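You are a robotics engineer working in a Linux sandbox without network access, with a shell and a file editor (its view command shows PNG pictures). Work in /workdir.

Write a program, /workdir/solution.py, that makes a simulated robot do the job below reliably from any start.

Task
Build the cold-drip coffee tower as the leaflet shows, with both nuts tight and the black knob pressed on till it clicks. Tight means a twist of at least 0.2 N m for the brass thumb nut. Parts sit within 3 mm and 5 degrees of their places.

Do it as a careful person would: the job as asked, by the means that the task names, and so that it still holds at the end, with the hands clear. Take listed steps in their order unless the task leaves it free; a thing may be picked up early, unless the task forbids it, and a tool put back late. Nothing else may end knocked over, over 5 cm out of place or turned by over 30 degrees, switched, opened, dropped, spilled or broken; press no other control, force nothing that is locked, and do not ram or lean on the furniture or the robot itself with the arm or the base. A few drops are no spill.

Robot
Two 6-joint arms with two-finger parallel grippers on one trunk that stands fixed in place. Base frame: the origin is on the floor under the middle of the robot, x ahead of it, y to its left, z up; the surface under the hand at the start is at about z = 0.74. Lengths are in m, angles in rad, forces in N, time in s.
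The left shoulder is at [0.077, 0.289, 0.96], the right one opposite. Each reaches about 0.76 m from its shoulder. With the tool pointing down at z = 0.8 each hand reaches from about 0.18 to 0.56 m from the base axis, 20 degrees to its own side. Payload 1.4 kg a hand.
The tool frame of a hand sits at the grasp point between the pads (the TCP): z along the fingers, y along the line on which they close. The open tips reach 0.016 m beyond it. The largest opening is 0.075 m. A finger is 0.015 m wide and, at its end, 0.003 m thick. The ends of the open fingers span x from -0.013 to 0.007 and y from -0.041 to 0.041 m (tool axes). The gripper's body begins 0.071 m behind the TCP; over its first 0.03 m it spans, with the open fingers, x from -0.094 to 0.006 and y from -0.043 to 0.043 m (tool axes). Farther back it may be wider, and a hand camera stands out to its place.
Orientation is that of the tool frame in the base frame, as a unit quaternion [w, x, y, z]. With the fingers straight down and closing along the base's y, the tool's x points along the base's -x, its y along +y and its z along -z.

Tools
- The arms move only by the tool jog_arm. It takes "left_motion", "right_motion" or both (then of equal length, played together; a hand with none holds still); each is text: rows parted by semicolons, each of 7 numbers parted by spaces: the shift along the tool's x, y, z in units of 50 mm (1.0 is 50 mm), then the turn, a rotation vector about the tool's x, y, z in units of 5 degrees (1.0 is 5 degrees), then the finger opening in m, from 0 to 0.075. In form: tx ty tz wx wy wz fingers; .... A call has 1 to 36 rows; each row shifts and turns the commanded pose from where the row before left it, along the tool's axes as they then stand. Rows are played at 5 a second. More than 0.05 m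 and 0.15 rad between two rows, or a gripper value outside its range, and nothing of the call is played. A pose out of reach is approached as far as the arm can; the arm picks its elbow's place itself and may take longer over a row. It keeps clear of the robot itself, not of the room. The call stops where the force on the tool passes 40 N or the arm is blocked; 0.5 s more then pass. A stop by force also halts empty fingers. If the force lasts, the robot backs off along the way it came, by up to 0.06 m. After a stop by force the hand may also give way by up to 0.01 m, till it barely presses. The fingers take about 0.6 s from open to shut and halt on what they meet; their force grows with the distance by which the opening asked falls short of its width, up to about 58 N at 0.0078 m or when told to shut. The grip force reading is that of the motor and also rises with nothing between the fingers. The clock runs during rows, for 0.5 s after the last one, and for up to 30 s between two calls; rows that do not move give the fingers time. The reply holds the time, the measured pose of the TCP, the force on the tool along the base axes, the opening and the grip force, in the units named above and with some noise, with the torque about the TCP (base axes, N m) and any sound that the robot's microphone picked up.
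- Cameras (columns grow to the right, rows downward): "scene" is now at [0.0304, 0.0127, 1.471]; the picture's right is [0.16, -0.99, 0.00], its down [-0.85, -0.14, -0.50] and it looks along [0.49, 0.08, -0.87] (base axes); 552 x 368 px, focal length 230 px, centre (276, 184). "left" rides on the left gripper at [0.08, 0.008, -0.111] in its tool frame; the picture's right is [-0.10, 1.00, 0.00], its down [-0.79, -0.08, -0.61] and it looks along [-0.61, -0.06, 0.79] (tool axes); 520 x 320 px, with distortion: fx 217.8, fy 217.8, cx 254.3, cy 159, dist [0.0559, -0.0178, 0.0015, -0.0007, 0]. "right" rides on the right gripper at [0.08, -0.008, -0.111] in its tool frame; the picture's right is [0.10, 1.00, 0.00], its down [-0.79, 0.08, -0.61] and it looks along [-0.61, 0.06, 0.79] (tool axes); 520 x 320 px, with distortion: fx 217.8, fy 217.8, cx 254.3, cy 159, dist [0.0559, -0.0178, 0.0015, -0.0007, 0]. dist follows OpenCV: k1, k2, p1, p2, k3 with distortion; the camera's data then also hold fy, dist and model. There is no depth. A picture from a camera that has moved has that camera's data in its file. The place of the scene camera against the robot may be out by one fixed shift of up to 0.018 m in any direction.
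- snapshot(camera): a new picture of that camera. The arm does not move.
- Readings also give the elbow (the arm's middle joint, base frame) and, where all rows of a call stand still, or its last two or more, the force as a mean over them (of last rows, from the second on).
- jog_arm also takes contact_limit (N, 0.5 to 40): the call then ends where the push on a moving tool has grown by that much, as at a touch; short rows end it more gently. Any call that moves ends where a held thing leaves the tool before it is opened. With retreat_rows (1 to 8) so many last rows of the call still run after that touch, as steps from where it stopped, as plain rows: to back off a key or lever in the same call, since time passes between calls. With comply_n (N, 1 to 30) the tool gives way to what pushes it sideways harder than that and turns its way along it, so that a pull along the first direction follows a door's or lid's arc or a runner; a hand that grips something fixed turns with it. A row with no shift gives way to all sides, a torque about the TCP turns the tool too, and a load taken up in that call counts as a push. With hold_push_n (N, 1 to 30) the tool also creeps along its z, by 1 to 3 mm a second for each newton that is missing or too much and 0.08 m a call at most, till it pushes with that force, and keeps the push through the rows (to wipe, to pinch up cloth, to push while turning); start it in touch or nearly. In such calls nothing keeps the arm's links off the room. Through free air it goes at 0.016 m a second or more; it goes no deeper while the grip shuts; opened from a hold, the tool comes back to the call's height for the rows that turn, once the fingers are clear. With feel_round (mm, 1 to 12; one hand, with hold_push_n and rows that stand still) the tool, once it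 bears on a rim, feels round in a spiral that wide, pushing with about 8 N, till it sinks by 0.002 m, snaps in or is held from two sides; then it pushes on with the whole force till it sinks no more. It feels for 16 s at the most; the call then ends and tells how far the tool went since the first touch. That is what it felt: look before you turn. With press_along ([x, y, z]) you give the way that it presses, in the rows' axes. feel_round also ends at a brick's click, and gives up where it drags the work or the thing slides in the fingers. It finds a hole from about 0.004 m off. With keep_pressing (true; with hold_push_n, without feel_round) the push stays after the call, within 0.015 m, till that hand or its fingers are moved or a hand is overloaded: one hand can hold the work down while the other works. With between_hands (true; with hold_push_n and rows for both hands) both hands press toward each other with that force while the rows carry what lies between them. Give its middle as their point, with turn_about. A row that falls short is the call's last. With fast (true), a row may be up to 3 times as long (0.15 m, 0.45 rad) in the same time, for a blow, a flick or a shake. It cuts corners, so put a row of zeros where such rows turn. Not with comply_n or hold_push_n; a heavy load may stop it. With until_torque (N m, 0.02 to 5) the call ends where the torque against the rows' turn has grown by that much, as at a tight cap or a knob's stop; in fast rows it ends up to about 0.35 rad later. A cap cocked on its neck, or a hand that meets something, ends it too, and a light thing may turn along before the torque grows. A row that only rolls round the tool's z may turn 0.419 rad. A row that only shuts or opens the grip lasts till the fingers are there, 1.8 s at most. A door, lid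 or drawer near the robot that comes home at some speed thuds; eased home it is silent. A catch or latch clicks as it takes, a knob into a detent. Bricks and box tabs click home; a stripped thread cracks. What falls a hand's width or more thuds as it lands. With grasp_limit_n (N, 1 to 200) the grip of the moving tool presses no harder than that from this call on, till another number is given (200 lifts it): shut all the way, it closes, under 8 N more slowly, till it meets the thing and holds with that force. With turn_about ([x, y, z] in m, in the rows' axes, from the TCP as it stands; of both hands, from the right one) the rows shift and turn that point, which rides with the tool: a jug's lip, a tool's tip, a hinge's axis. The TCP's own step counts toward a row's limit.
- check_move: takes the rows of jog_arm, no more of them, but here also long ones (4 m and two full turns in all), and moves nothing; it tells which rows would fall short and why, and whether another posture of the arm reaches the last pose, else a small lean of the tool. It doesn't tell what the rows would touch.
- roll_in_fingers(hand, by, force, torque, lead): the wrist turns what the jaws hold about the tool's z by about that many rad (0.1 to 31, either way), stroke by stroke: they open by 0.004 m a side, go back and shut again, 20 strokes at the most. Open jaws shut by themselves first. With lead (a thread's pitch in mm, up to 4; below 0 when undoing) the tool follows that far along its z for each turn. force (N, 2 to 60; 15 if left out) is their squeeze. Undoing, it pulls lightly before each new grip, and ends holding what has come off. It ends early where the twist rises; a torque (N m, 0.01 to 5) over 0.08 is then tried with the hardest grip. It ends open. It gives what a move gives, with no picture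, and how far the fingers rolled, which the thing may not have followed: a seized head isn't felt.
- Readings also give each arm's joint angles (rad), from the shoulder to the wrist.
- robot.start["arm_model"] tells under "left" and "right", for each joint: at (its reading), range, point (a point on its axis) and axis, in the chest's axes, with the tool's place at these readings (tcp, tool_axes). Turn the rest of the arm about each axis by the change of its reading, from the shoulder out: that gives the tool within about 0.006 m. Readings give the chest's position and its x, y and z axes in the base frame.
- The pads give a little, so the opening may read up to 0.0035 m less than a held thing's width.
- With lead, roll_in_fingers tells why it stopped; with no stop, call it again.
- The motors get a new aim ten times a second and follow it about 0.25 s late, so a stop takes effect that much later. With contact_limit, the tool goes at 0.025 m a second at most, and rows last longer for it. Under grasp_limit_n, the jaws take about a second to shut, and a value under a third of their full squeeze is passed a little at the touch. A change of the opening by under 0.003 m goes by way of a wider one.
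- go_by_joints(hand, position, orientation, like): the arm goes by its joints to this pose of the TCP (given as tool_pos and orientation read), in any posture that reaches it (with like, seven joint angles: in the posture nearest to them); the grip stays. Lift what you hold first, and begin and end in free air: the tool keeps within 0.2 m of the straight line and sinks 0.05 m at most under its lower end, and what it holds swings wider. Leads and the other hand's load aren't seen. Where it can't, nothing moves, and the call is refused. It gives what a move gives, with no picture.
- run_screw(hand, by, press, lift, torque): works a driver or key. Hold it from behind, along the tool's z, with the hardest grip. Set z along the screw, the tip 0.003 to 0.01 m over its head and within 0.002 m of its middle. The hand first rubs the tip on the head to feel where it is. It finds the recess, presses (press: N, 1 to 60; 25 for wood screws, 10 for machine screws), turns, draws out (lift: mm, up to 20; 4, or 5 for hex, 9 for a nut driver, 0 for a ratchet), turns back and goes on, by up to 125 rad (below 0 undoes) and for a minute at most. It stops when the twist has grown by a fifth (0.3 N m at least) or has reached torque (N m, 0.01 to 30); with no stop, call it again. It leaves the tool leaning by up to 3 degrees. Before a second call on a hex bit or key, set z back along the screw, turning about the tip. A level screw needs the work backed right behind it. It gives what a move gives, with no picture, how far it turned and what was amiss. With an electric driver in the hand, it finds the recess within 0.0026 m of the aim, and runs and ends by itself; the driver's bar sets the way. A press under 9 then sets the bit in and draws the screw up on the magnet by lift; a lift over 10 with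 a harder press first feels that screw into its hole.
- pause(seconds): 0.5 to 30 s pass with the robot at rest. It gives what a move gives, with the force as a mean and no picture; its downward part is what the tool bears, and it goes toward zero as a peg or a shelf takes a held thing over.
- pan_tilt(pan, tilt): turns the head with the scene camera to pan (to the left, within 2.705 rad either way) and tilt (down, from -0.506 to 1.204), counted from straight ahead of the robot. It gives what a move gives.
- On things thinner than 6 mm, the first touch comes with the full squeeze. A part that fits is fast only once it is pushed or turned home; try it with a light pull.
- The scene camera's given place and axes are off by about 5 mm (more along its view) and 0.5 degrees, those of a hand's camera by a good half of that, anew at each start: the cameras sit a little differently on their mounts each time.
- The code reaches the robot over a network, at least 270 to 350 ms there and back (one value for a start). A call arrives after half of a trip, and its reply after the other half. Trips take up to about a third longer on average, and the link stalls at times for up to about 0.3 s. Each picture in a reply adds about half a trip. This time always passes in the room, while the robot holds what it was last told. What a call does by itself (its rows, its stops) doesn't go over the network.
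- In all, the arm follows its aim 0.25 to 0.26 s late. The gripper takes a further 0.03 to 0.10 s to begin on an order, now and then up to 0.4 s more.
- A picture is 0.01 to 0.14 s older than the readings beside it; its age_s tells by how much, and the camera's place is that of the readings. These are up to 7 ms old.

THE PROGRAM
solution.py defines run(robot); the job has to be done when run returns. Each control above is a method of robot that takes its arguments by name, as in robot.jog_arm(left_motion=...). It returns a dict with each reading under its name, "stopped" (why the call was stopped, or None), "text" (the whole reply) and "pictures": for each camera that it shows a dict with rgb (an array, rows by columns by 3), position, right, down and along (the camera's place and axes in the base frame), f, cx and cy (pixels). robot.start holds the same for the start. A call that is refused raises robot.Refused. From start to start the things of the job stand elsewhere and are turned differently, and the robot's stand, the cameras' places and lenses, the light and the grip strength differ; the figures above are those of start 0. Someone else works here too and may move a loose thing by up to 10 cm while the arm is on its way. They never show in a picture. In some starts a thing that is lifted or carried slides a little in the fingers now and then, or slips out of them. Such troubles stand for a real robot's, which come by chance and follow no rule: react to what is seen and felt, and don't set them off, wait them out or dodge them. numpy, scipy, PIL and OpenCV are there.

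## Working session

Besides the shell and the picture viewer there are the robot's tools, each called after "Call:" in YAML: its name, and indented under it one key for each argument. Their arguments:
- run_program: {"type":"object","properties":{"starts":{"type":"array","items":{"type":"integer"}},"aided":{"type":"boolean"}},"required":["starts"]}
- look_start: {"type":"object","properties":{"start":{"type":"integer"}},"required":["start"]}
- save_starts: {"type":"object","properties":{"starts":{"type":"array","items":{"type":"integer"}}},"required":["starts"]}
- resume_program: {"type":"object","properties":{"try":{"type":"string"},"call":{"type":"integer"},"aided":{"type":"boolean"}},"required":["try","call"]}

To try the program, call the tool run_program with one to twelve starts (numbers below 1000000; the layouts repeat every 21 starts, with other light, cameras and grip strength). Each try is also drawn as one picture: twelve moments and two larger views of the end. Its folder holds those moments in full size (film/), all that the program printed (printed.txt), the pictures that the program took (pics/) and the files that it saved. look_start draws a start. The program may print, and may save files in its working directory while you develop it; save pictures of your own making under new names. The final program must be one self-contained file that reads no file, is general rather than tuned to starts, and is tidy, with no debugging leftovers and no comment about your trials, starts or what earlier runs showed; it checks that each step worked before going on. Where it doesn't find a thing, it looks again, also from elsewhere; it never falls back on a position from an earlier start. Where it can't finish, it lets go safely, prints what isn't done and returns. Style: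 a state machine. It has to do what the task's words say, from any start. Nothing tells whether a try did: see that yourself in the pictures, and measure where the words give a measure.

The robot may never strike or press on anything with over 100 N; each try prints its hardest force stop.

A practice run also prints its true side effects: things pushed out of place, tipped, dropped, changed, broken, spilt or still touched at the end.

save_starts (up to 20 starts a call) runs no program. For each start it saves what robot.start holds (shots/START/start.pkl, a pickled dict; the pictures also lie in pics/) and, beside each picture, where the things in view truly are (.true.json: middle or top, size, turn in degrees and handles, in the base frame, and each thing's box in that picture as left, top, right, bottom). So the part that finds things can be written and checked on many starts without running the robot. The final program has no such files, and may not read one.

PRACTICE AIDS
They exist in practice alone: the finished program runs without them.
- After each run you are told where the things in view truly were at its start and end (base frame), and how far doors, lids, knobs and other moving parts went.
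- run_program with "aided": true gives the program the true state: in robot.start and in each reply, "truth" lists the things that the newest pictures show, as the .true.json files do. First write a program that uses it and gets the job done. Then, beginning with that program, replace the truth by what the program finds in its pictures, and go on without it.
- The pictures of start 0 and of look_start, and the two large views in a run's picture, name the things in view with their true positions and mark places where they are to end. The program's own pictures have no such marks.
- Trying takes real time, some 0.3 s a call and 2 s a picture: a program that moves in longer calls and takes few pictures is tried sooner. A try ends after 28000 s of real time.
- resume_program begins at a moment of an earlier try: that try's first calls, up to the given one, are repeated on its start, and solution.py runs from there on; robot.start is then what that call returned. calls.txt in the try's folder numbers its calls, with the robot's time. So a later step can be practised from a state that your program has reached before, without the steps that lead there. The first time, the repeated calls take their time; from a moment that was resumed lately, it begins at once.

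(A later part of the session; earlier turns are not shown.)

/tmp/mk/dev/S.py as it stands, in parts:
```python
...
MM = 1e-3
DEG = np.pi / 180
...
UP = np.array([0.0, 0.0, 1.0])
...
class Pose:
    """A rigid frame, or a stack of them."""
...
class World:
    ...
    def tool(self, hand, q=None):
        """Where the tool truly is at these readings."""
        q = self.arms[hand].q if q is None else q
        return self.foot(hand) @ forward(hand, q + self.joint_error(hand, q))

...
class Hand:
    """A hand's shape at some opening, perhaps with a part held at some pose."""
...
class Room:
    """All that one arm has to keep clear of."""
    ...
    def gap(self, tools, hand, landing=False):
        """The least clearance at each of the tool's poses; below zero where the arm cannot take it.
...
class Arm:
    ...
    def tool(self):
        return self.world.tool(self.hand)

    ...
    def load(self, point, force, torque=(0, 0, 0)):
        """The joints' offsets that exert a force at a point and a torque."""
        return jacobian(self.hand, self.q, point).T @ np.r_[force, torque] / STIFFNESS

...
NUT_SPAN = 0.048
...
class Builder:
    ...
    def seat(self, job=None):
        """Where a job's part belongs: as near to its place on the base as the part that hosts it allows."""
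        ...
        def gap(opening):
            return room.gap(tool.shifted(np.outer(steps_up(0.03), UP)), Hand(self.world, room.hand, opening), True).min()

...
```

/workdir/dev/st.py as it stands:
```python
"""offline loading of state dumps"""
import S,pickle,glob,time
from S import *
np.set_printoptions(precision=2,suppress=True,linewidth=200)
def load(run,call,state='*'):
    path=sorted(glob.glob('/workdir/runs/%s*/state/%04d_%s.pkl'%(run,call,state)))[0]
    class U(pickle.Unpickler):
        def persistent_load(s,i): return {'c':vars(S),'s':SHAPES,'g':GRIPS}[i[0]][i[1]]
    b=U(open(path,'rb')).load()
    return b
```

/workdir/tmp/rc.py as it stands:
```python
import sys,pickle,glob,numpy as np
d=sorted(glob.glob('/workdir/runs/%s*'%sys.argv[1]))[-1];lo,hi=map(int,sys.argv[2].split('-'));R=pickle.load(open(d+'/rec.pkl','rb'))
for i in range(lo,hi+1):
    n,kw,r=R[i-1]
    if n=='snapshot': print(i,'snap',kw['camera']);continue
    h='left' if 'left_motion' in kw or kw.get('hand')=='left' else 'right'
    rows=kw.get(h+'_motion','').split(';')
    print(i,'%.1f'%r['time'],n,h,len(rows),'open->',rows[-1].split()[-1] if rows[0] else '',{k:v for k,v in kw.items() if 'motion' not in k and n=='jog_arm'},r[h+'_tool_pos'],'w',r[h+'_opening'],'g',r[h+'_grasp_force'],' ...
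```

```bash
cd /workdir; python3 tmp/rc.py 031_start46 513-523 | cut -c1-230; python3 tmp/rc.py 031_start46 534-540| cut -c1-230; python3 - <<'E'
import pickle
R=pickle.load(open('/workdir/runs/031_start46/rec.pkl','rb'))
for i in (522,539,551): print(R[i-1][2]['text'][-420:],'\n--', len(R[i-1][1]['left_motion'].split(';')))
E
awk '$2>1480 && $2<2000' runs/031_start47/log.txt | cut -c1-100 | awk '/TW/{printf "%s(%s,%s) ",$4,$5,$0 ~ /\]/ ? gensub(/.*\[ *[-0-9.]+ +[-0-9.]+ +([-0-9.]+)\] \[.*/,"\\1",1,substr($0,1,48)"["):"";next}{print}'
```

```text
513 1294.4 jog_arm left 29 open-> 0.000000 {'grasp_limit_n': 8} [0.4245, 0.0382, 0.9809] w 0.0237 g 8.9 F [-4.8, -1.9, -0.1] T [0.03, 0.05, 0.08]  
514 1301.5 jog_arm left 30 open-> 0.048000 {} [0.4263, 0.0345, 0.9784] w 0.0479 g 0.0 F [0.8, -0.7, 0.9] T [-0.01, 0.02, -0.03]  
515 1309.7 jog_arm left 29 open-> 0.000000 {'grasp_limit_n': 8} [0.4228, 0.0377, 0.9813] w 0.0239 g 5.5 F [-4.3, -3.1, 0.1] T [0.03, -0.02, 0.06]  
516 1316.7 jog_arm left 30 open-> 0.048000 {} [0.4272, 0.0359, 0.9782] w 0.0476 g 0.0 F [-0.6, 0.5, -1.1] T [-0.01, 0.0, 0.01]  
517 1331.0 jog_arm left 36 open-> 0.000000 {'grasp_limit_n': 8, 'until_torque': 0.1} [0.4203, 0.034, 0.9819] w 0.0232 g 10.9 F [-5.3, -3.2, 0.5] T [-0.03, -0.05, 0.03]  
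518 1332.0 jog_arm left 1 open-> 0.000000 {'grasp_limit_n': 8, 'until_torque': 0.1} [0.4203, 0.0342, 0.982] w 0.0232 g 10.9 F [-5.1, -2.2, 0.0] T [-0.03, 0.0, 0.07]  
519 1339.0 jog_arm left 30 open-> 0.048000 {} [0.4262, 0.0352, 0.9794] w 0.0481 g 0.1 F [0.2, 0.6, -0.7] T [-0.03, -0.04, 0.01]  
520 snap right
521 snap left
522 1344.1 jog_arm left 36 open-> 0.000000 {'grasp_limit_n': 8, 'until_torque': 0.1} [0.427, 0.0398, 0.9816] w 0.0095 g 0.1 F [0.4, -0.7, 0.5] T [0.04, -0.03, -0.03] stopped in row 2 (left hand): the held thing left the tool; the 
523 1345.1 go_by_joints left 1 open->  {} [0.429, 0.0393, 0.9821] w 0.0 g 38.5 F [1.4, -0.6, 0.2] T [0.02, -0.04, -0.04]  
534 1377.8 jog_arm left 36 open-> 0.000000 {'grasp_limit_n': 8, 'until_torque': 0.1} [0.4193, 0.0443, 0.978] w 0.0254 g 7.3 F [-3.5, -0.4, -0.3] T [0.01, -0.1, 0.07]  
535 1378.8 jog_arm left 1 open-> 0.000000 {'grasp_limit_n': 8, 'until_torque': 0.1} [0.4193, 0.0443, 0.978] w 0.0254 g 7.4 F [-3.8, 0.2, -0.2] T [0.01, -0.04, 0.05]  
536 1385.6 jog_arm left 29 open-> 0.048000 {} [0.4131, 0.0317, 0.9784] w 0.0483 g 0.1 F [-0.6, -0.5, 0.7] T [0.0, -0.01, 0.0]  
537 snap right
538 snap left
539 1396.5 jog_arm left 36 open-> 0.000000 {'grasp_limit_n': 8, 'until_torque': 0.1} [0.4158, 0.0515, 0.9885] w 0.0032 g 0.4 F [1.6, 1.2, 2.9] T [0.03, 0.0, -0.05] stopped in row 36 (left hand): the held thing left the tool; the c
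540 1397.5 go_by_joints left 1 open->  {} [0.4165, 0.0519, 0.9884] w 0.0 g 41.1 F [-0.6, 1.0, 1.1] T [-0.03, -0.01, 0.05]  
sp_force: 0.1
right_joint angles: [0.171, -0.065, 0.0, 2.325, -0.056, 0.55, -0.499]
right_elbow: [0.0629, -0.2992, 1.2249]
left joints allow a turn about the tool's z of: [1.745, -0.524]
chest position: [0.0001, 0.0, 0.96]
chest axes: [[1.0, 0.0, 0.0], [0.0, 1.0, 0.0], [0.0, 0.0, 1.0]]
head pan, tilt: [0.147, 0.963]
stopped in row 2 (left hand): the held thing left the tool; the commanded pose is now the measured one 
-- 36
ce: 0.1
right_joint angles: [0.147, -0.178, 0.0, 2.419, -0.014, 0.527, -0.529]
right_elbow: [0.033, -0.3046, 1.2201]
left joints allow a turn about the tool's z of: [0.873, -3.142]
chest position: [-0.0, 0.0, 0.96]
chest axes: [[1.0, 0.0, 0.0001], [0.0, 1.0, 0.0], [-0.0001, 0.0, 1.0]]
head pan, tilt: [0.147, 0.963]
stopped in row 36 (left hand): the held thing left the tool; the commanded pose is now the measured one 
-- 36
ce: 0.1
right_joint angles: [0.148, -0.18, 0.0, 2.429, -0.028, 0.536, -0.524]
right_elbow: [0.0334, -0.3035, 1.2209]
left joints allow a turn about the tool's z of: [0.873, -3.316]
chest position: [-0.0, 0.0, 0.96]
chest axes: [[1.0, 0.0, 0.0001], [0.0, 1.0, 0.0], [-0.0001, 0.0, 1.0]]
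head pan, tilt: [0.147, 0.963]
stopped in row 36 (left hand): the held thing left the tool; the commanded pose is now the measured one 
-- 36
685 1489 stroke True 4.00 -65.93 25.30
687 1504 stroke True 7.00 -65.95 25.20
689 1520 stroke True 3.00 -65.71 24.00
692 1527 LOOK 3 0.68 [ 0.1 -0.1  7. ] [424.4  83.9] 88.10
693 1537 stroke True 5.00 -65.83 24.10
695 1552 stroke True 3.00 -65.73 23.90
697 1568 stroke True 5.00 -65.78 23.70
700 1575 LOOK 6 0.68 [ 0.2 -0.3  5.6] [424.9  83.6] 87.97
701 1584 stroke True 6.00 -65.65 23.70
703 1600 stroke True 3.00 -65.41 23.80
705 1616 stroke True 8.00 -65.70 23.90
708 1623 LOOK 9 0.63 [ 0.3 -0.2  4.1] [424.9  83.5] 87.93
709 1633 stroke True 4.00 -65.74 23.90
711 1648 stroke True 6.00 -65.58 23.90
713 1664 stroke True 3.00 -65.89 23.90
716 1671 LOOK 12 0.63 [ 0.3 -0.3  2.9] [425.   83.5] 87.85
717 1681 stroke True 2.00 -65.75 23.70
719 1697 stroke True 4.00 -65.86 23.70
722 1719 stroke True 4.00 -66.10 23.70
725 1726 LOOK 15 0.68 [ 0.4 -0.5  1.6] [425.   83.5] 87.79
727 1739 stroke True 4.00 -65.82 23.70
729 1752 stroke False -12.00 37.01 24.00
734 1757 LOOK 17 0.63 [ 0.4 -0.4  0.9] [424.3  84.6] 87.91
0.10(28.35,16.) 0.00(28.11,14.) 0.51(26.27,22.) 0.20(25.57,20.) 0.39(23.98,24.) 0.07(23.41,21.) 0.14(22.67,21.) 0.13(21.75,25.) 0.04(21.20,26.) 0.26(19.68,30.) 0.00(19.09,25.) 0.02(18.37,24.) 750 1778 LOOK 17 0.61 [ 0.3 -0.3  0.8] [424.2  84.9] 88.12
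753 1783 LOOK 17 0.68 [ 0.1 -0.5  1. ] [424.5  84.2] 88.06
754 1794 SETBACK wind the right hand has lost its hold 
760 1804 revisit 0.67 [-0.3  0.1  0.5] 0.81
765 1814 LOOK 0 0.67 [-0.4  0.   0.6] [424.6  84.2] 88.14
767 1827 stroke True 11.00 -65.10 23.40
770 1834 LOOK 1 0.66 [-0.4  0.1  0.4] [424.6  84.1] 88.19
771 1845 SETBACK wind the right hand has lost its hold 
777 1854 revisit 0.65 [-0.6 -0.4  0.6] 0.39
782 1864 LOOK 0 0.66 [-0.4 -0.3  0.6] [424.7  84.1] 88.18
784 1878 SETBACK wind the right hand has lost its hold 
790 1888 revisit 0.67 [-0.3  0.2  0.6] 1.50
795 1898 LOOK 0 0.67 [-0.3  0.2  0.6] [423.7  83.4] 88.99
797 1914 stroke True 7.00 -64.85 23.60
800 1921 LOOK 1 0.68 [-0.4  0.2  0.5] [423.9  83.3] 88.97
801 1932 SETBACK wind the right hand has lost its hold 
807 1942 revisit 0.70 [-0.9 -0.6  0.9] 0.87
812 1952 LOOK 0 0.69 [-0.4 -0.2  0.6] [423.8  83.3] 89.04
813 1958 stroke False -5.00 55.47 25.20
818 1964 LOOK 1 0.62 [-0.4 -0.3  0.6] [423.1  84.4] 88.96
0.10(28.54,12.) 0.00(27.97,15.) 0.00(27.34,17.) 0.00(26.98,15.) 0.37(25.41,31.) 0.00(24.87,23.) 0.22(24.10,37.) 0.26(23.03,42.) 0.19(22.14,43.) 0.31(21.04,42.) 0.26(20.12,48.) 0.45(18.55,48.) 0.25(17.74,45.) 0.46(16.37,51.) 836 1987 LOOK 1 0.62 [-0.3 -0.3  0.7] [423.2  84.3] 89.09
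837 1990 release 42.00 42.10
840 1993 CHECK nut 1 0.67 [-0.2  0.3  0.7] 0.54 0.77
840 1993 PLAN nut 2 left 30 0.63 3.88 -78 -19 66
```

```bash
cd /workdir; for s in 47 60 63; do echo == $s; grep -E "PLAN nut|LOOK|SETBACK wind|MOVED base|stroke False" runs/031_start$s/log.txt | awk '/LOOK/{sub(/LOOK /,"");printf "%s | ", $0; n++; if(n%2==0) print ""; next}{print "\n" $0; n=0}' | grep -v '^$' | cut -c1-150; done; grep "PLAN nut" runs/031_start46/log.txt; cd dev; python3 show.py 031_start46 479-480 503-504 511-512 520-521 537-538 c=nut
```

```text
== 47
113 230 MOVED base [-7.  -5.7 -0. ] 0.78
539 1172 MOVED base [1.1 4.3 0. ] 0.55
652 1413 PLAN nut 1 right 45 0.14 3.56 12 40 66
684 1479 0 0.65 [ 0.1 -0.1  8.3] [424.1  84.6] 88.24 | 692 1527 3 0.68 [ 0.1 -0.1  7. ] [424.4  83.9] 88.10 | 
700 1575 6 0.68 [ 0.2 -0.3  5.6] [424.9  83.6] 87.97 | 708 1623 9 0.63 [ 0.3 -0.2  4.1] [424.9  83.5] 87.93 | 
716 1671 12 0.63 [ 0.3 -0.3  2.9] [425.   83.5] 87.85 | 725 1726 15 0.68 [ 0.4 -0.5  1.6] [425.   83.5] 87.79 | 
729 1752 stroke False -12.00 37.01 24.00
734 1757 17 0.63 [ 0.4 -0.4  0.9] [424.3  84.6] 87.91 | 750 1778 17 0.61 [ 0.3 -0.3  0.8] [424.2  84.9] 88.12 | 
753 1783 17 0.68 [ 0.1 -0.5  1. ] [424.5  84.2] 88.06 | 
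754 1794 SETBACK wind the right hand has lost its hold 
765 1814 0 0.67 [-0.4  0.   0.6] [424.6  84.2] 88.14 | 770 1834 1 0.66 [-0.4  0.1  0.4] [424.6  84.1] 88.19 | 
771 1845 SETBACK wind the right hand has lost its hold 
782 1864 0 0.66 [-0.4 -0.3  0.6] [424.7  84.1] 88.18 | 
784 1878 SETBACK wind the right hand has lost its hold 
795 1898 0 0.67 [-0.3  0.2  0.6] [423.7  83.4] 88.99 | 800 1921 1 0.68 [-0.4  0.2  0.5] [423.9  83.3] 88.97 | 
801 1932 SETBACK wind the right hand has lost its hold 
812 1952 0 0.69 [-0.4 -0.2  0.6] [423.8  83.3] 89.04 | 
813 1958 stroke False -5.00 55.47 25.20
818 1964 1 0.62 [-0.4 -0.3  0.6] [423.1  84.4] 88.96 | 836 1987 1 0.62 [-0.3 -0.3  0.7] [423.2  84.3] 89.09 | 
840 1993 PLAN nut 2 left 30 0.63 3.88 -78 -19 66
848 2014 PLAN nut 2 left 30 0.62 3.86 -78 -19 66
879 2074 0 0.79 [-0.1 -0.1  8.2] [423.1  83.4] 89.05 | 887 2119 3 0.79 [-0.2 -0.1  7. ] [423.2  83.3] 89.09 | 
895 2164 6 0.75 [-0.2 -0.1  5.7] [422.6  83.1] 89.14 | 903 2209 9 0.74 [-0.2 -0.2  4.3] [423.   83.2] 89.15 | 
911 2254 12 0.72 [-0.3 -0.1  2.9] [423.5  83.3] 89.18 | 919 2303 15 0.74 [-0.3 -0.1  1.5] [423.7  83.2] 89.12 | 
922 2331 stroke False -7.00 -6.76 23.80
927 2337 17 0.63 [-0.3  0.1  0.6] [423.8  83.5] 89.09 | 940 2354 17 0.76 [-0.3  0.2  0.2] [423.9  83.9] 89.07 | 
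== 60
709 1535 PLAN nut 1 left 30 0.12 3.36 -42 -29 66
748 1620 0 0.72 [0.1 0.  8.6] [478.6 102.1] 0.37 | 756 1666 3 0.74 [0.1 0.  7.3] [478.5 102.1] 0.30 | 
764 1711 6 0.76 [0.1 0.  6. ] [478.4 102.1] 0.34 | 772 1756 9 0.69 [0.1 0.  4.7] [478.3 102.1] 0.24 | 
780 1802 12 0.72 [ 0.2 -0.   3.3] [478.3 102.2] 0.17 | 788 1847 15 0.76 [ 0.2 -0.   1.9] [478.2 102.2] 0.15 | 
791 1873 stroke False -4.00 44.90 24.00
796 1878 17 0.75 [0.2 0.2 1.3] [478.3 102.2] 0.09 | 815 1904 17 0.76 [0.2 0.1 1.2] [478.  101.9] -0.16 | 
819 1909 PLAN nut 2 left 45 0.14 4.18 -42 -18 54
827 1932 MOVED base [-0.7  1.8  0. ] 0.62
854 1987 0 0.59 [-0.1  0.1  8.3] [478.  102.4] 0.12 | 862 2029 3 0.59 [-0.1  0.2  7.4] [478.2 102.4] -0.14 | 
870 2072 6 0.51 [-0.2  0.3  6.2] [478.4 102.2] -0.36 | 878 2115 9 0.55 [-0.4  0.4  5.3] [478.6 102.3] -0.22 | 
886 2158 12 0.51 [-0.3  0.5  4.3] [478.8 102.5] -0.18 | 894 2201 15 0.57 [-0.2  0.4  3.2] [478.7 102.6] 0.37 | 
902 2244 18 0.52 [-0.2  0.4  2.2] [479.2 102.5] 0.20 | 912 2291 21 0.51 [-0.   0.7  0.8] [479.4 102.8] -0.19 | 
921 2303 21 0.50 [0.1 0.9 1.1] [479.2 103.2] -0.09 | 924 2307 21 0.52 [0.1 0.9 1.2] [479.4 102.8] 0.05 | 
925 2314 stroke False -3.00 37.24 24.60
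930 2319 22 0.48 [0.3 1.  1.3] [479.1 103.4] -0.18 | 941 2333 22 0.54 [0.3 1.1 1.3] [479.4 103.6] -0.09 | 
943 2343 stroke False -4.00 34.38 24.60
948 2348 23 0.54 [0.2 1.1 1.1] [479.7 103.2] 0.01 | 973 2380 23 0.48 [0.2 1.2 0.9] [479.7 103.5] 0.14 | 
== 63
484 1124 PLAN nut 1 right 45 0.14 3.56 18 36 66
515 1189 0 0.71 [ 0.1 -0.   8.2] [444.4  52.4] 95.70 | 523 1237 3 0.70 [ 0.2 -0.1  6.9] [444.2  52.4] 95.68 | 
531 1286 6 0.72 [ 0.2 -0.1  5.4] [444.4  52.4] 95.74 | 539 1335 9 0.64 [ 0.2 -0.   4. ] [444.2  52.5] 95.73 | 
547 1384 12 0.68 [ 0.2 -0.1  2.8] [443.9  52.7] 95.79 | 556 1438 15 0.64 [ 0.2 -0.2  1.2] [443.9  52.6] 95.75 | 
564 1478 17 0.67 [ 0.2 -0.1  0.4] [444.3  52.7] 95.51 | 
565 1489 SETBACK wind the right hand has lost its hold 
576 1509 0 0.63 [-0.4 -0.3  0.5] [444.7  52.4] 95.60 | 581 1532 1 0.65 [-0.4 -0.2  0.4] [444.7  52.5] 95.53 | 
585 1556 stroke False -4.00 62.84 24.50
590 1562 3 0.63 [-0.3 -0.3  0.5] [445.1  52.3] 95.62 | 615 1594 3 0.57 [-0.3 -0.2  0.4] [445.   52.2] 95.78 | 
619 1600 PLAN nut 2 left 30 0.12 3.36 -60 -24 66
649 1666 0 0.68 [-0.4  0.1  7.7] [444.6  51.3] 95.78 | 657 1710 3 0.70 [-0.6  0.1  6.4] [444.9  51.3] 95.63 | 
665 1755 6 0.67 [-0.7  0.1  5.1] [444.8  51.3] 95.55 | 673 1800 9 0.71 [-0.7  0.   3.7] [444.9  51.3] 95.52 | 
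681 1845 12 0.72 [-0.9  0.1  2.4] [445.1  51.5] 95.45 | 689 1900 15 0.70 [-0.9 -0.   1. ] [445.2  51.5] 95.36 | 
692 1926 stroke False 1.00 12.65 23.90
697 1931 17 0.74 [-0.9 -0.1  0.3] [445.6  52.3] 95.44 | 706 1943 17 0.71 [-1.  -0.2  0.5] [445.9  52.7] 95.36 | 
709 1948 17 0.71 [-1.1 -0.1  0.5] [445.7  52.1] 95.36 | 717 1970 18 0.77 [-1.1 -0.1  0.5] [445.9  52.6] 95.42 | 
735 1993 18 0.72 [-1.2 -0.2  0.6] [445.7  52.5] 95.30 | 
446 1024 PLAN nut 1 left 45 0.14 3.55 -54 -31 66
```

View /workdir/tmp/a.png

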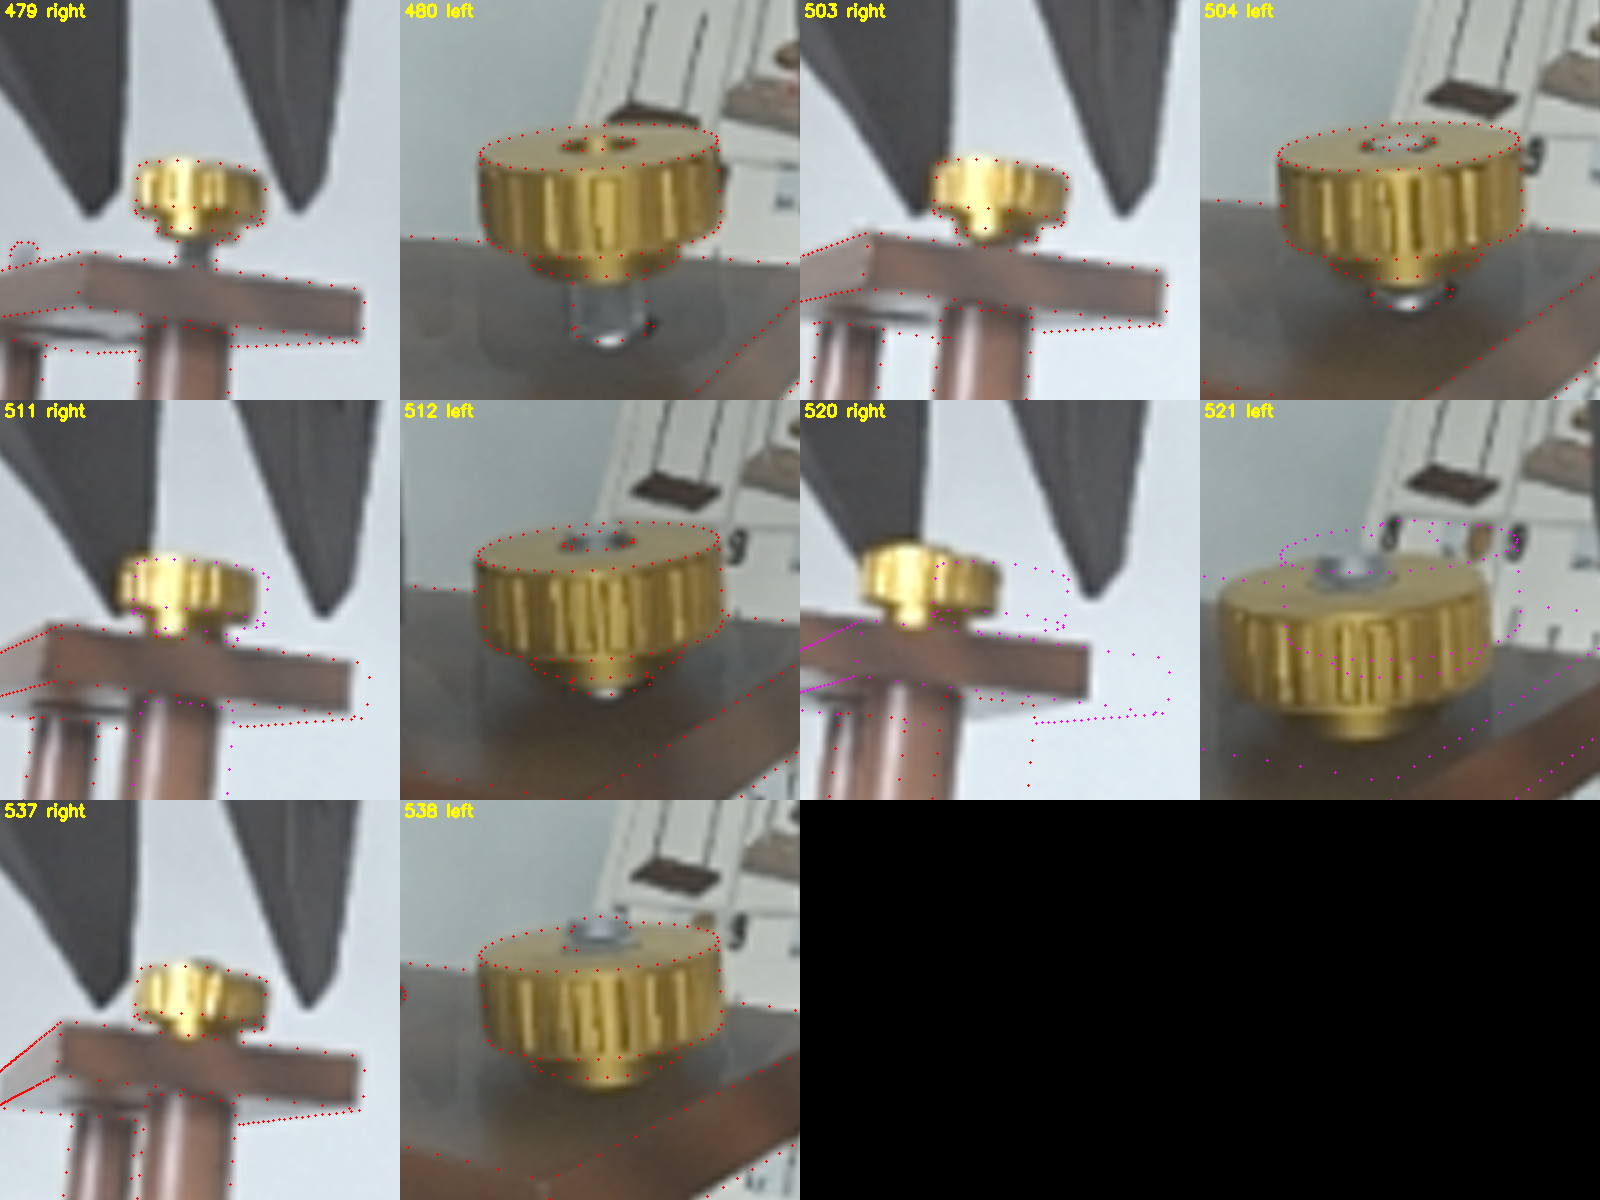

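```bash
cd /workdir/dev; ls ../runs/031_start46/state | awk -F_ '$1>=470 && $1<=530' | tr '\n' ' '; cat > /tmp/q1.py <<'E'
import sys; sys.path.insert(0,'/workdir/dev')
from st import *
b=load('031_start46',477,'wind'); w=b.world; p=b.plan; seat=b.seat()
room=Room(w,p.hand,[b.body],alone=True)
ang=np.linspace(-66,66,12)*DEG
print(ang/DEG)
for h in (16,6,3,1):
    tools=p.tool(Pose(seat.p+h*MM*UP),p.leave_yaw+ang)
    print(h, room.gap(tools,Hand(w,p.hand,NUT_SPAN),True)/MM)
E
python3 /tmp/q1.py; cd ..; python3 - <<'E'
import re
for s in (46,47,60,63):
    line=''
    for l in open(f'/workdir/runs/031_start{s}/log.txt'):
        m=re.match(r'(\d+) \d+ TW (\S+) (\S+) \[([^\]]*)\]',l)
        if m: line+=' %d/%d(%.0f)'%(float(m[2])*100,float(m[4].split()[2]),float(m[3]))
        elif line: print(s,l.split()[0],line); line=''
E
```

```text
0471_enter.pkl 0473_thread.pkl 0477_wind.pkl 0493_wind.pkl 0509_wind.pkl 0522_recover.pkl 0524_revisit.pkl 0530_wind.pkl [-66. -54. -42. -30. -18.  -6.   6.  18.  30.  42.  54.  66.]
16 [30. 30. 30. 30. 30. 30. 30. 30. 30. 30. 30. 30.]
6 [19.99 19.99 19.99 19.99 19.99 19.99 20.   20.   20.   20.   20.   20.  ]
3 [20.   19.99 19.99 19.99 20.   20.   20.   20.   20.   20.   20.   20.  ]
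1 [20. 20. 20. 20. 20. 20. 20. 20. 20. 20. 20. 20.]
46 636  10/22(28) 0/25(28) 6/28(27) 0/12(27) 24/27(26) 3/23(25) 0/17(25) 22/28(24) 0/26(23) 0/24(23) 9/36(22) 0/21(22) 26/34(20) 15/31(20) 4/30(19) 0/28(18)
47 750  10/16(28) 0/14(28) 51/22(26) 20/20(26) 39/24(24) 7/21(23) 14/21(23) 13/25(22) 4/26(21) 26/30(20) 0/25(19) 2/24(18)
47 836  10/12(29) 0/15(28) 0/17(27) 0/15(27) 37/31(25) 0/23(25) 22/37(24) 26/42(23) 19/43(22) 31/42(21) 26/48(20) 45/48(19) 25/45(18) 46/51(16)
47 940  10/19(28) 15/16(27) 43/20(24) 14/21(24) 46/21(21) 3/21(21) 44/26(18) 33/29(17) 50/36(14)
60 815  10/11(27) 0/14(26) 0/14(25) 0/13(24) 6/15(23) 8/17(22) 0/15(21) 0/19(20) 7/22(18) 0/22(17) 4/20(16) 23/23(14) 24/25(13) 32/32(11) 48/34(8)
60 921  10/11(28) 0/11(28) 0/15(27) 0/15(27) 0/17(26)
60 941  10/27(28) 0/20(28) 0/15(27) 0/12(27) 8/21(26) 0/18(26) 0/20(25)
60 973  10/14(28) 0/22(28) 0/13(28) 65/28(26) 0/21(26) 0/18(26) 28/26(25) 3/24(24) 0/21(24) 33/29(23) 0/23(23) 3/29(23) 10/32(22) 5/31(22) 30/36(21) 0/30(20) 0/22(20) 42/44(19) 9/35(18) 18/37(18) 57/50(16)
63 615  10/21(28) 0/19(28) 0/20(27) 0/18(27) 0/26(26) 30/28(25) 0/29(25) 16/27(24) 11/33(24) 5/29(23) 26/36(22) 0/31(22) 8/37(22) 0/34(21) 24/47(20) 1/34(20) 20/42(19) 34/49(18) 64/56(16) 37/52(15) 61/62(14)
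63 706  10/11(28) 0/14(27) 0/13(26) 0/13(25) 0/14(24)
63 735  10/20(28) 6/22(28) 28/23(26) 37/29(24) 13/21(24) 35/29(22) 11/33(21) 28/32(20) 24/34(19) 27/40(17) 35/42(15) 35/43(14) 28/40(12) 53/36(10)
```

```bash
cd /workdir; cat src/g_room.py; awk '$2>2562 && $2<2765' runs/031_start47/log.txt | cut -c1-125 | grep -v "align\|amiss\|find"
```

```text
# ---------------------------------------------------------------- clearance and routes

WIDE = 0.03
JOINT_MARGIN = 0.05
CORNER = 0.06


class Cloud:
    """Balls (x, y, z, radius) that stand for a shape, gathered in clusters."""

    def __init__(self, balls):
        clusters = [balls]
        while len(clusters[0]) > 40:
            clusters = [half for cluster in clusters for half in
                        np.array_split(cluster[cluster[:, np.ptp(cluster[:, :3], axis=0).argmax()].argsort()], 2)]
        self.balls = np.array([np.resize(cluster, clusters[0].shape) for cluster in clusters])
        self.centres = (self.balls[..., :3].min(1) + self.balls[..., :3].max(1)) / 2
        self.radii = (norm(self.balls[..., :3] - self.centres[:, None]) + self.balls[..., 3]).max(1)


def balls_of(pieces, pose, step):
    out = []
    for piece in pieces:
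        if piece.solid:
            if not hasattr(piece, "balls"):
                X, radius = (piece.beads(), piece.radius) if isinstance(piece, Limb) else (piece.skin(step), 0)
                piece.balls = np.c_[X, np.full(len(X), radius)]
            out.append(np.c_[pose.outward(piece.balls[:, :3]), piece.balls[:, 3]])
    return np.vstack(out)


class Hand:
    """A hand's shape at some opening, perhaps with a part held at some pose."""

    def __init__(self, world, hand, opening, held=None, pose=None):
        arm = world.arms[hand]
        balls = np.vstack([balls_of(finger.pieces, Pose((0, side * opening / 2, 0)), 0.008)
                           for side, finger in zip((1, -1), arm.fingers)] + [balls_of(arm.palm.pieces, Pose(), 0.008)])
        self.tips, self.back = Cloud(balls[balls[:, 2] > -0.012]), Cloud(balls[balls[:, 2] <= -0.012])
        self.load = Cloud(balls_of(held.pieces, pose or held.pose, 0.008)) if held else None


class Room:
    """All that one arm has to keep clear of."""

    def __init__(self, world, hand, without=(), alone=False, extra=()):
        self.world, self.hand, self.joint_margin = world, hand, JOINT_MARGIN
        bodies = [body for body in world.present() if body.parent != hand and body not in without]
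        self.obstacles = [(piece, pose, 0.0) for _, piece, pose in world.pieces(bodies)]
        if not alone:
            self.obstacles += [(piece, pose, 0.008) for _, piece, pose in [*world.robot_pieces(OTHER[hand]), *extra]]

    @staticmethod
    def lessen(gap, tools, cloud, centres, distance):
        i, c = np.nonzero(distance(centres) - cloud.radii < gap[:, None])
        if len(i):
            np.minimum.at(gap, i, (distance(tools[i].outward(cloud.balls[c, :, :3])) - cloud.balls[c, :, 3]).min(1))

    def cloud_gap(self, tools, cloud, obstacles, floor=True, wall_pad=0.003):
        gap, centres = np.full(len(tools.p), WIDE), tools.outward(cloud.centres)
        reach = cloud.radii.max() + WIDE
        low, high = centres.min((0, 1)) - reach, centres.max((0, 1)) + reach
        for piece, pose, pad in obstacles:
            centre = pose.p + pose.R @ piece.centre
            if norm(centre - np.clip(centre, low, high)) < piece.bound:
                self.lessen(gap, tools, cloud, centres, lambda X: piece.distance(pose.inward(X)) - pad)
        if floor:
            self.lessen(gap, tools, cloud, centres, lambda X: X[..., 2] - TABLE_Z)
        if self.world.table:
            self.lessen(gap, tools, cloud, centres, lambda X: self.world.table.wall_gap(X) - wall_pad)
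        return gap

    def limb_gap(self, q):
        limbs = arm_limbs(self.hand, q + self.world.joint_error(self.hand, q))
        counts = [int(norm(b - a)[0] / 0.035) + 2 for a, b, _ in limbs]
        beads = self.world.foot(self.hand).outward(
            np.hstack([np.linspace(a, b, count, axis=1) for (a, b, _), count in zip(limbs, counts)]))
        radii = np.repeat([radius for _, _, radius in limbs], counts)
        gap = self.world.table.wall_gap(beads) if self.world.table else np.ones(beads.shape[:2])
        for piece, pose, pad in self.obstacles:
            if (pose.p + pose.R @ piece.centre)[2] + piece.bound > TABLE_Z + 0.12:
                gap = np.minimum(gap, piece.distance(pose.inward(beads)) - pad)
        return (gap - radii).min(1)

    def keep_out_gap(self, q, hand):
        """The robot halts near its own body; this counts by half, since the aims run ahead of the readings."""
        tools, gap = forward(self.hand, q), np.full(len(q), 2 * WIDE)
        for piece in TRUNK:
            self.lessen(gap, tools, hand.back, tools.outward(hand.back.centres), lambda X: piece.distance(X) - 0.012)
        return gap / 2

    def gap(self, tools, hand, landing=False):
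        """The least clearance at each of the tool's poses; below zero where the arm cannot take it.

        When landing, the fingertips and the load may touch what lies under them.
        """
        out = np.full(len(tools.p), -1.0)
        q = self.world.readings_for(self.hand, tools)
        able = joint_room(q) > self.joint_margin
        if not able.any():
            return out
        tools, q = tools[able], q[able]
        beside = self.obstacles
        if landing:
            lowest = tools.outward(hand.tips.balls[..., :3].reshape(-1, 3))[..., 2].min()
            beside = [(piece, pose, pad) for piece, pose, pad in beside if pad or top_of(piece, pose) > lowest + 3 * MM]
        trunk = [(piece, Pose(), 0.008) for piece in TRUNK]
        gaps = [self.limb_gap(q), self.cloud_gap(tools, hand.back, self.obstacles + trunk),
                self.cloud_gap(tools, hand.tips, beside + trunk, not landing),
                self.keep_out_gap(q, hand)]
        if hand.load and not landing:
            gaps.append(self.cloud_gap(tools, hand.load, self.obstacles + trunk, wall_pad=-0.008))
        out[able] = np.min(gaps, 0)
        return out

    def waypoints(self, start, goal, count):
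        """Poses anywhere between and around two ends."""
        rng = self.world.rng
        poses = blend(start, goal, np.clip(rng.uniform(-0.2, 1.2, count), 0, 1))
        p = poses.p + rng.normal(size=(count, 3)) * [0.09, 0.09, 0.07]
        p[:, 2] = np.maximum(p[:, 2], TABLE_Z + 0.1 + 0.3 * rng.uniform(size=count) ** 2)
        yaw = np.arctan2(*(p - shoulder(self.hand))[:, 1::-1].T) + rng.normal(size=count) * 0.6
        own = np.arctan2(-poses.R[:, 0, 1], poses.R[:, 1, 1])
        swing = np.where(np.arange(count) % 2, wrap(yaw - own), rng.normal(size=count) * 0.2)
        return Pose(p, turn(2, swing) @ poses.R)

    def route(self, start, goal, hand):
        """Poses from start to goal with straight ways between them that are as clear as can be, or None."""
        ends = stack([start, goal])
        self.joint_margin = np.clip(joint_room(self.world.readings_for(self.hand, ends)).min() - 0.02, -0.05, JOINT_MARGIN)
        end_gap = np.maximum(self.gap(ends, hand), -0.02)
        if end_gap[1] < -3 * MM:
            return None

        def risk(poses, along=np.zeros(3)):
            """The toll for each metre. A graze counts for less when going straight up or down."""
            gap, slot = self.gap(poses, hand), np.clip(end_gap.min() - 2 * MM, -2.5 * MM, MM)
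            need = np.minimum(*[own - 2 * MM + 0.2 * way(poses, end) for own, end in zip(end_gap, ends)])
            cost = np.maximum((0.024 / (np.maximum(gap, 0) + 0.002)) ** 2 - 1, 0) + 1e5 * np.maximum(-gap, 0)
            return np.where(gap >= np.minimum(need, slot), 1 + cost * (1.05 - along[..., 2] ** 2), np.inf)

        def toll(a, b):
            poses = blend(a, b, np.linspace(0, 1, int(way(a, b) / 0.008) + 2))
            return CORNER + way(a, b) * risk(poses, (b.p - a.p) / (way(a, b) + 1e-9)).mean()

        direct = toll(start, goal)
        if direct < 2 * CORNER + 1.5 * way(start, goal):
            return [start, goal]
        (first, first_toll), (last, last_toll) = exits(start, risk), exits(goal, risk)
        for count in (700, 2000):
            between = self.waypoints(start, goal, count)
            nodes = join([ends, first, last, between[risk(between) < 1.5][:count // 2]])
            length, own = way(nodes[:, None], nodes[None, :]), risk(nodes)
            guess = CORNER + 1.2 * length * (1 + 0.25 * (own + own[:, None] - 2))
            known = np.full(guess.shape, np.nan)
            known[:2] = np.inf
            known[0, 1:2 + len(first_toll)] = [direct, *first_toll]
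            known[1, 2 + len(first_toll):2 + len(first_toll) + len(last_toll)] = last_toll
            known[:, :2] = known[:2].T.copy()
            known[0, 1] = direct
            path = cheapest_path(length, guess, known, lambda i, j: toll(nodes[i], nodes[j]))
            if path:
                return shortened([nodes[i] for i in path], toll)
        return None


def exits(end, risk):
    """Poses that are reached from this one by going straight up or back, and the toll of going there."""
    back = np.cross(end.R[:, 1], -UP)
    ways = np.array([UP] + [turn(2, swing) @ (np.cos(rise) * back + np.sin(rise) * UP)
                            for rise in (0, 0.5, 0.9, 1.25) for swing in (-0.5, 0, 0.5)])
    steps = np.arange(1, 26)
    poses = end.shifted((ways[:, None] * 0.008 * steps[:, None]).reshape(-1, 3))
    toll = CORNER + 0.008 * np.cumsum(risk(poses, np.repeat(ways, len(steps), 0)).reshape(len(ways), -1), 1)
    keep = (np.isfinite(toll) & np.isin(steps, (3, 7, 12, 18, 25))).ravel()
    return poses[keep], toll.ravel()[keep]


def cheapest_path(length, guess, known, toll):
    """Nodes from the first to the second, working out the toll only of edges that look promising."""
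    for left in range(120, -1, -1):
        cost = np.where(np.isnan(known), guess if left else np.inf, known)
        total, before = dijkstra(cost, indices=0, return_predecessors=True)
        if np.isinf(total[1]):
            return None
        path = [1]
        while path[0]:
            path.insert(0, before[path[0]])
        untried = [edge for edge in zip(path, path[1:]) if np.isnan(known[edge])]
        if not untried:
            return path
        for i, j in untried:
            known[i, j] = known[j, i] = toll(i, j)
            if known[i, j] > guess[i, j]:
                alike = np.exp(-(length[i, :, None] + length[j]) / 0.1)
                guess += 0.15 * length ** 2 * np.isinf(known[i, j]) + min(known[i, j] - guess[i, j], 0.3) * (alike + alike.T)


def shortened(path, toll):
    """The cheapest way through some of the path's poses."""
    best = [(0, path[:1])]
    for pose in path[1:]:
        best.append(min(((cost + toll(ahead[-1], pose), ahead + [pose]) for cost, ahead in best), key=lambda x: x[0]))
    return best[-1][1]


def top_of(piece, pose):
    if isinstance(piece, Block):
        return pose.outward(piece.v)[:, 2].max()
    return pose.p[2] + max(piece.high * pose.R[2, 2], piece.low * pose.R[2, 2]) + piece.radius * np.sin(pose.tilt)
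1037 2584 approach 0.63
1038 2588 grasp miss [ 0.2  0.2 -0. ]
1039 2590 width 11.10 17.9
1040 2593 suit 0.96 1 -0.57
1044 2606 carry 0.64 [ -2.9   0.3 100.1] [70.4 -0.  52.9] 1.58
1044 2606 suit 1.12 1 -0.68
1048 2616 enter [ 0.7 -0.6 -2. ] [ 0.3 -0.1  0. ]
1049 2618 press [ -1.1   1.3 -12.4] [ 2.9 -1.6  0.8]
1050 2620 lower [-0.3 -1.   2.2] [ 1.9 -1.9  1.3]
1051 2622 lower2 [ 0.8  1.5 -0.8] [-0.9  0.4  3.2]
1052 2624 release 27.20 27.20
1055 2627 CHECK needle 0.67 [ 0.9 -2.5 -1.5] 0.45 0.70
1055 2627 SETBACK check the needle does not sit right 
1061 2635 revisit 0.68 [ 3.9  0.  -1.6] 1.00
1063 2641 grasp miss [-0.7  0.3 -2.6]
1064 2643 grasp miss [-0.4  0.  -2.1]
1065 2644 grasp miss [ 1.1 -1.3  2.7]
1066 2646 grasp miss [-0.2 -0.  -1.3]
1067 2648 grasp miss [-0.2 -0.1 -1.2]
1069 2651 width 11.20 18.2
1073 2656 suit 0.88 1 -0.90
1079 2667 enter [ 0.2  1.1 -4.7] [-0.6  0.3 -0.5]
1080 2669 press [ -1.1   0.3 -12.4] [ 2.5 -1.3  1.2]
1081 2670 lower [ 1.  -0.4  2.8] [ 1.7 -1.1  0.3]
1082 2672 lower2 [ 0.9  0.3 -2.1] [-1.6  0.2  3.9]
1083 2674 release 27.20 26.90
1086 2677 CHECK needle 0.64 [ 0.1 -1.9 -2.1] 0.94 0.71
1086 2677 SETBACK check the needle does not sit right 
1092 2685 revisit 0.65 [ 3.5 -0.5 -1.9] 0.72
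1094 2691 grasp miss [ 0.   1.4 -1. ]
1095 2693 width 10.90 19.0
1099 2698 suit 0.84 1 -0.91
1105 2708 enter [-0.2  0.1 -3.2] [-0.8  0.1 -0.8]
1106 2711 press [  0.2   0.5 -11.2] [ 1.3 -1.4  0.7]
1107 2712 lower [ 0.7 -0.9  1.4] [ 1.9 -1.4 -0.2]
1108 2714 lower2 [0.3 0.2 0.8] [-2.   0.4  0.3]
1109 2716 release 27.20 26.70
1112 2720 CHECK needle 0.69 [ 0.8 -2.6 -1.7] 0.29 0.73
1112 2720 SETBACK check the needle does not sit right 
1118 2727 revisit 0.68 [ 3.6 -0.1 -1.7] 0.39
1120 2733 grasp miss [-0.3 -0.5 -0.3]
1121 2735 width 11.00 19.4
1125 2740 suit 0.71 1 -0.91
1130 2749 enter [ 0.5  0.2 -2.4] [-0.4  1.   0. ]
1131 2751 press [ -1.3   1.2 -13.3] [ 2.5 -1.3  0.9]
1132 2752 lower [ 1.1 -0.8  2.3] [ 2.  -1.2  0.1]
1133 2754 lower2 [ 0.4  0.4 -1.6] [ 1.7 -2.9  0. ]
1134 2756 release 27.20 26.70
1137 2760 CHECK needle 0.68 [ 2.  -0.3 -0.7] 1.28 0.73
1137 2760 PLAN wooden lid left 35 0.12 0.37 -60 -31 0
```

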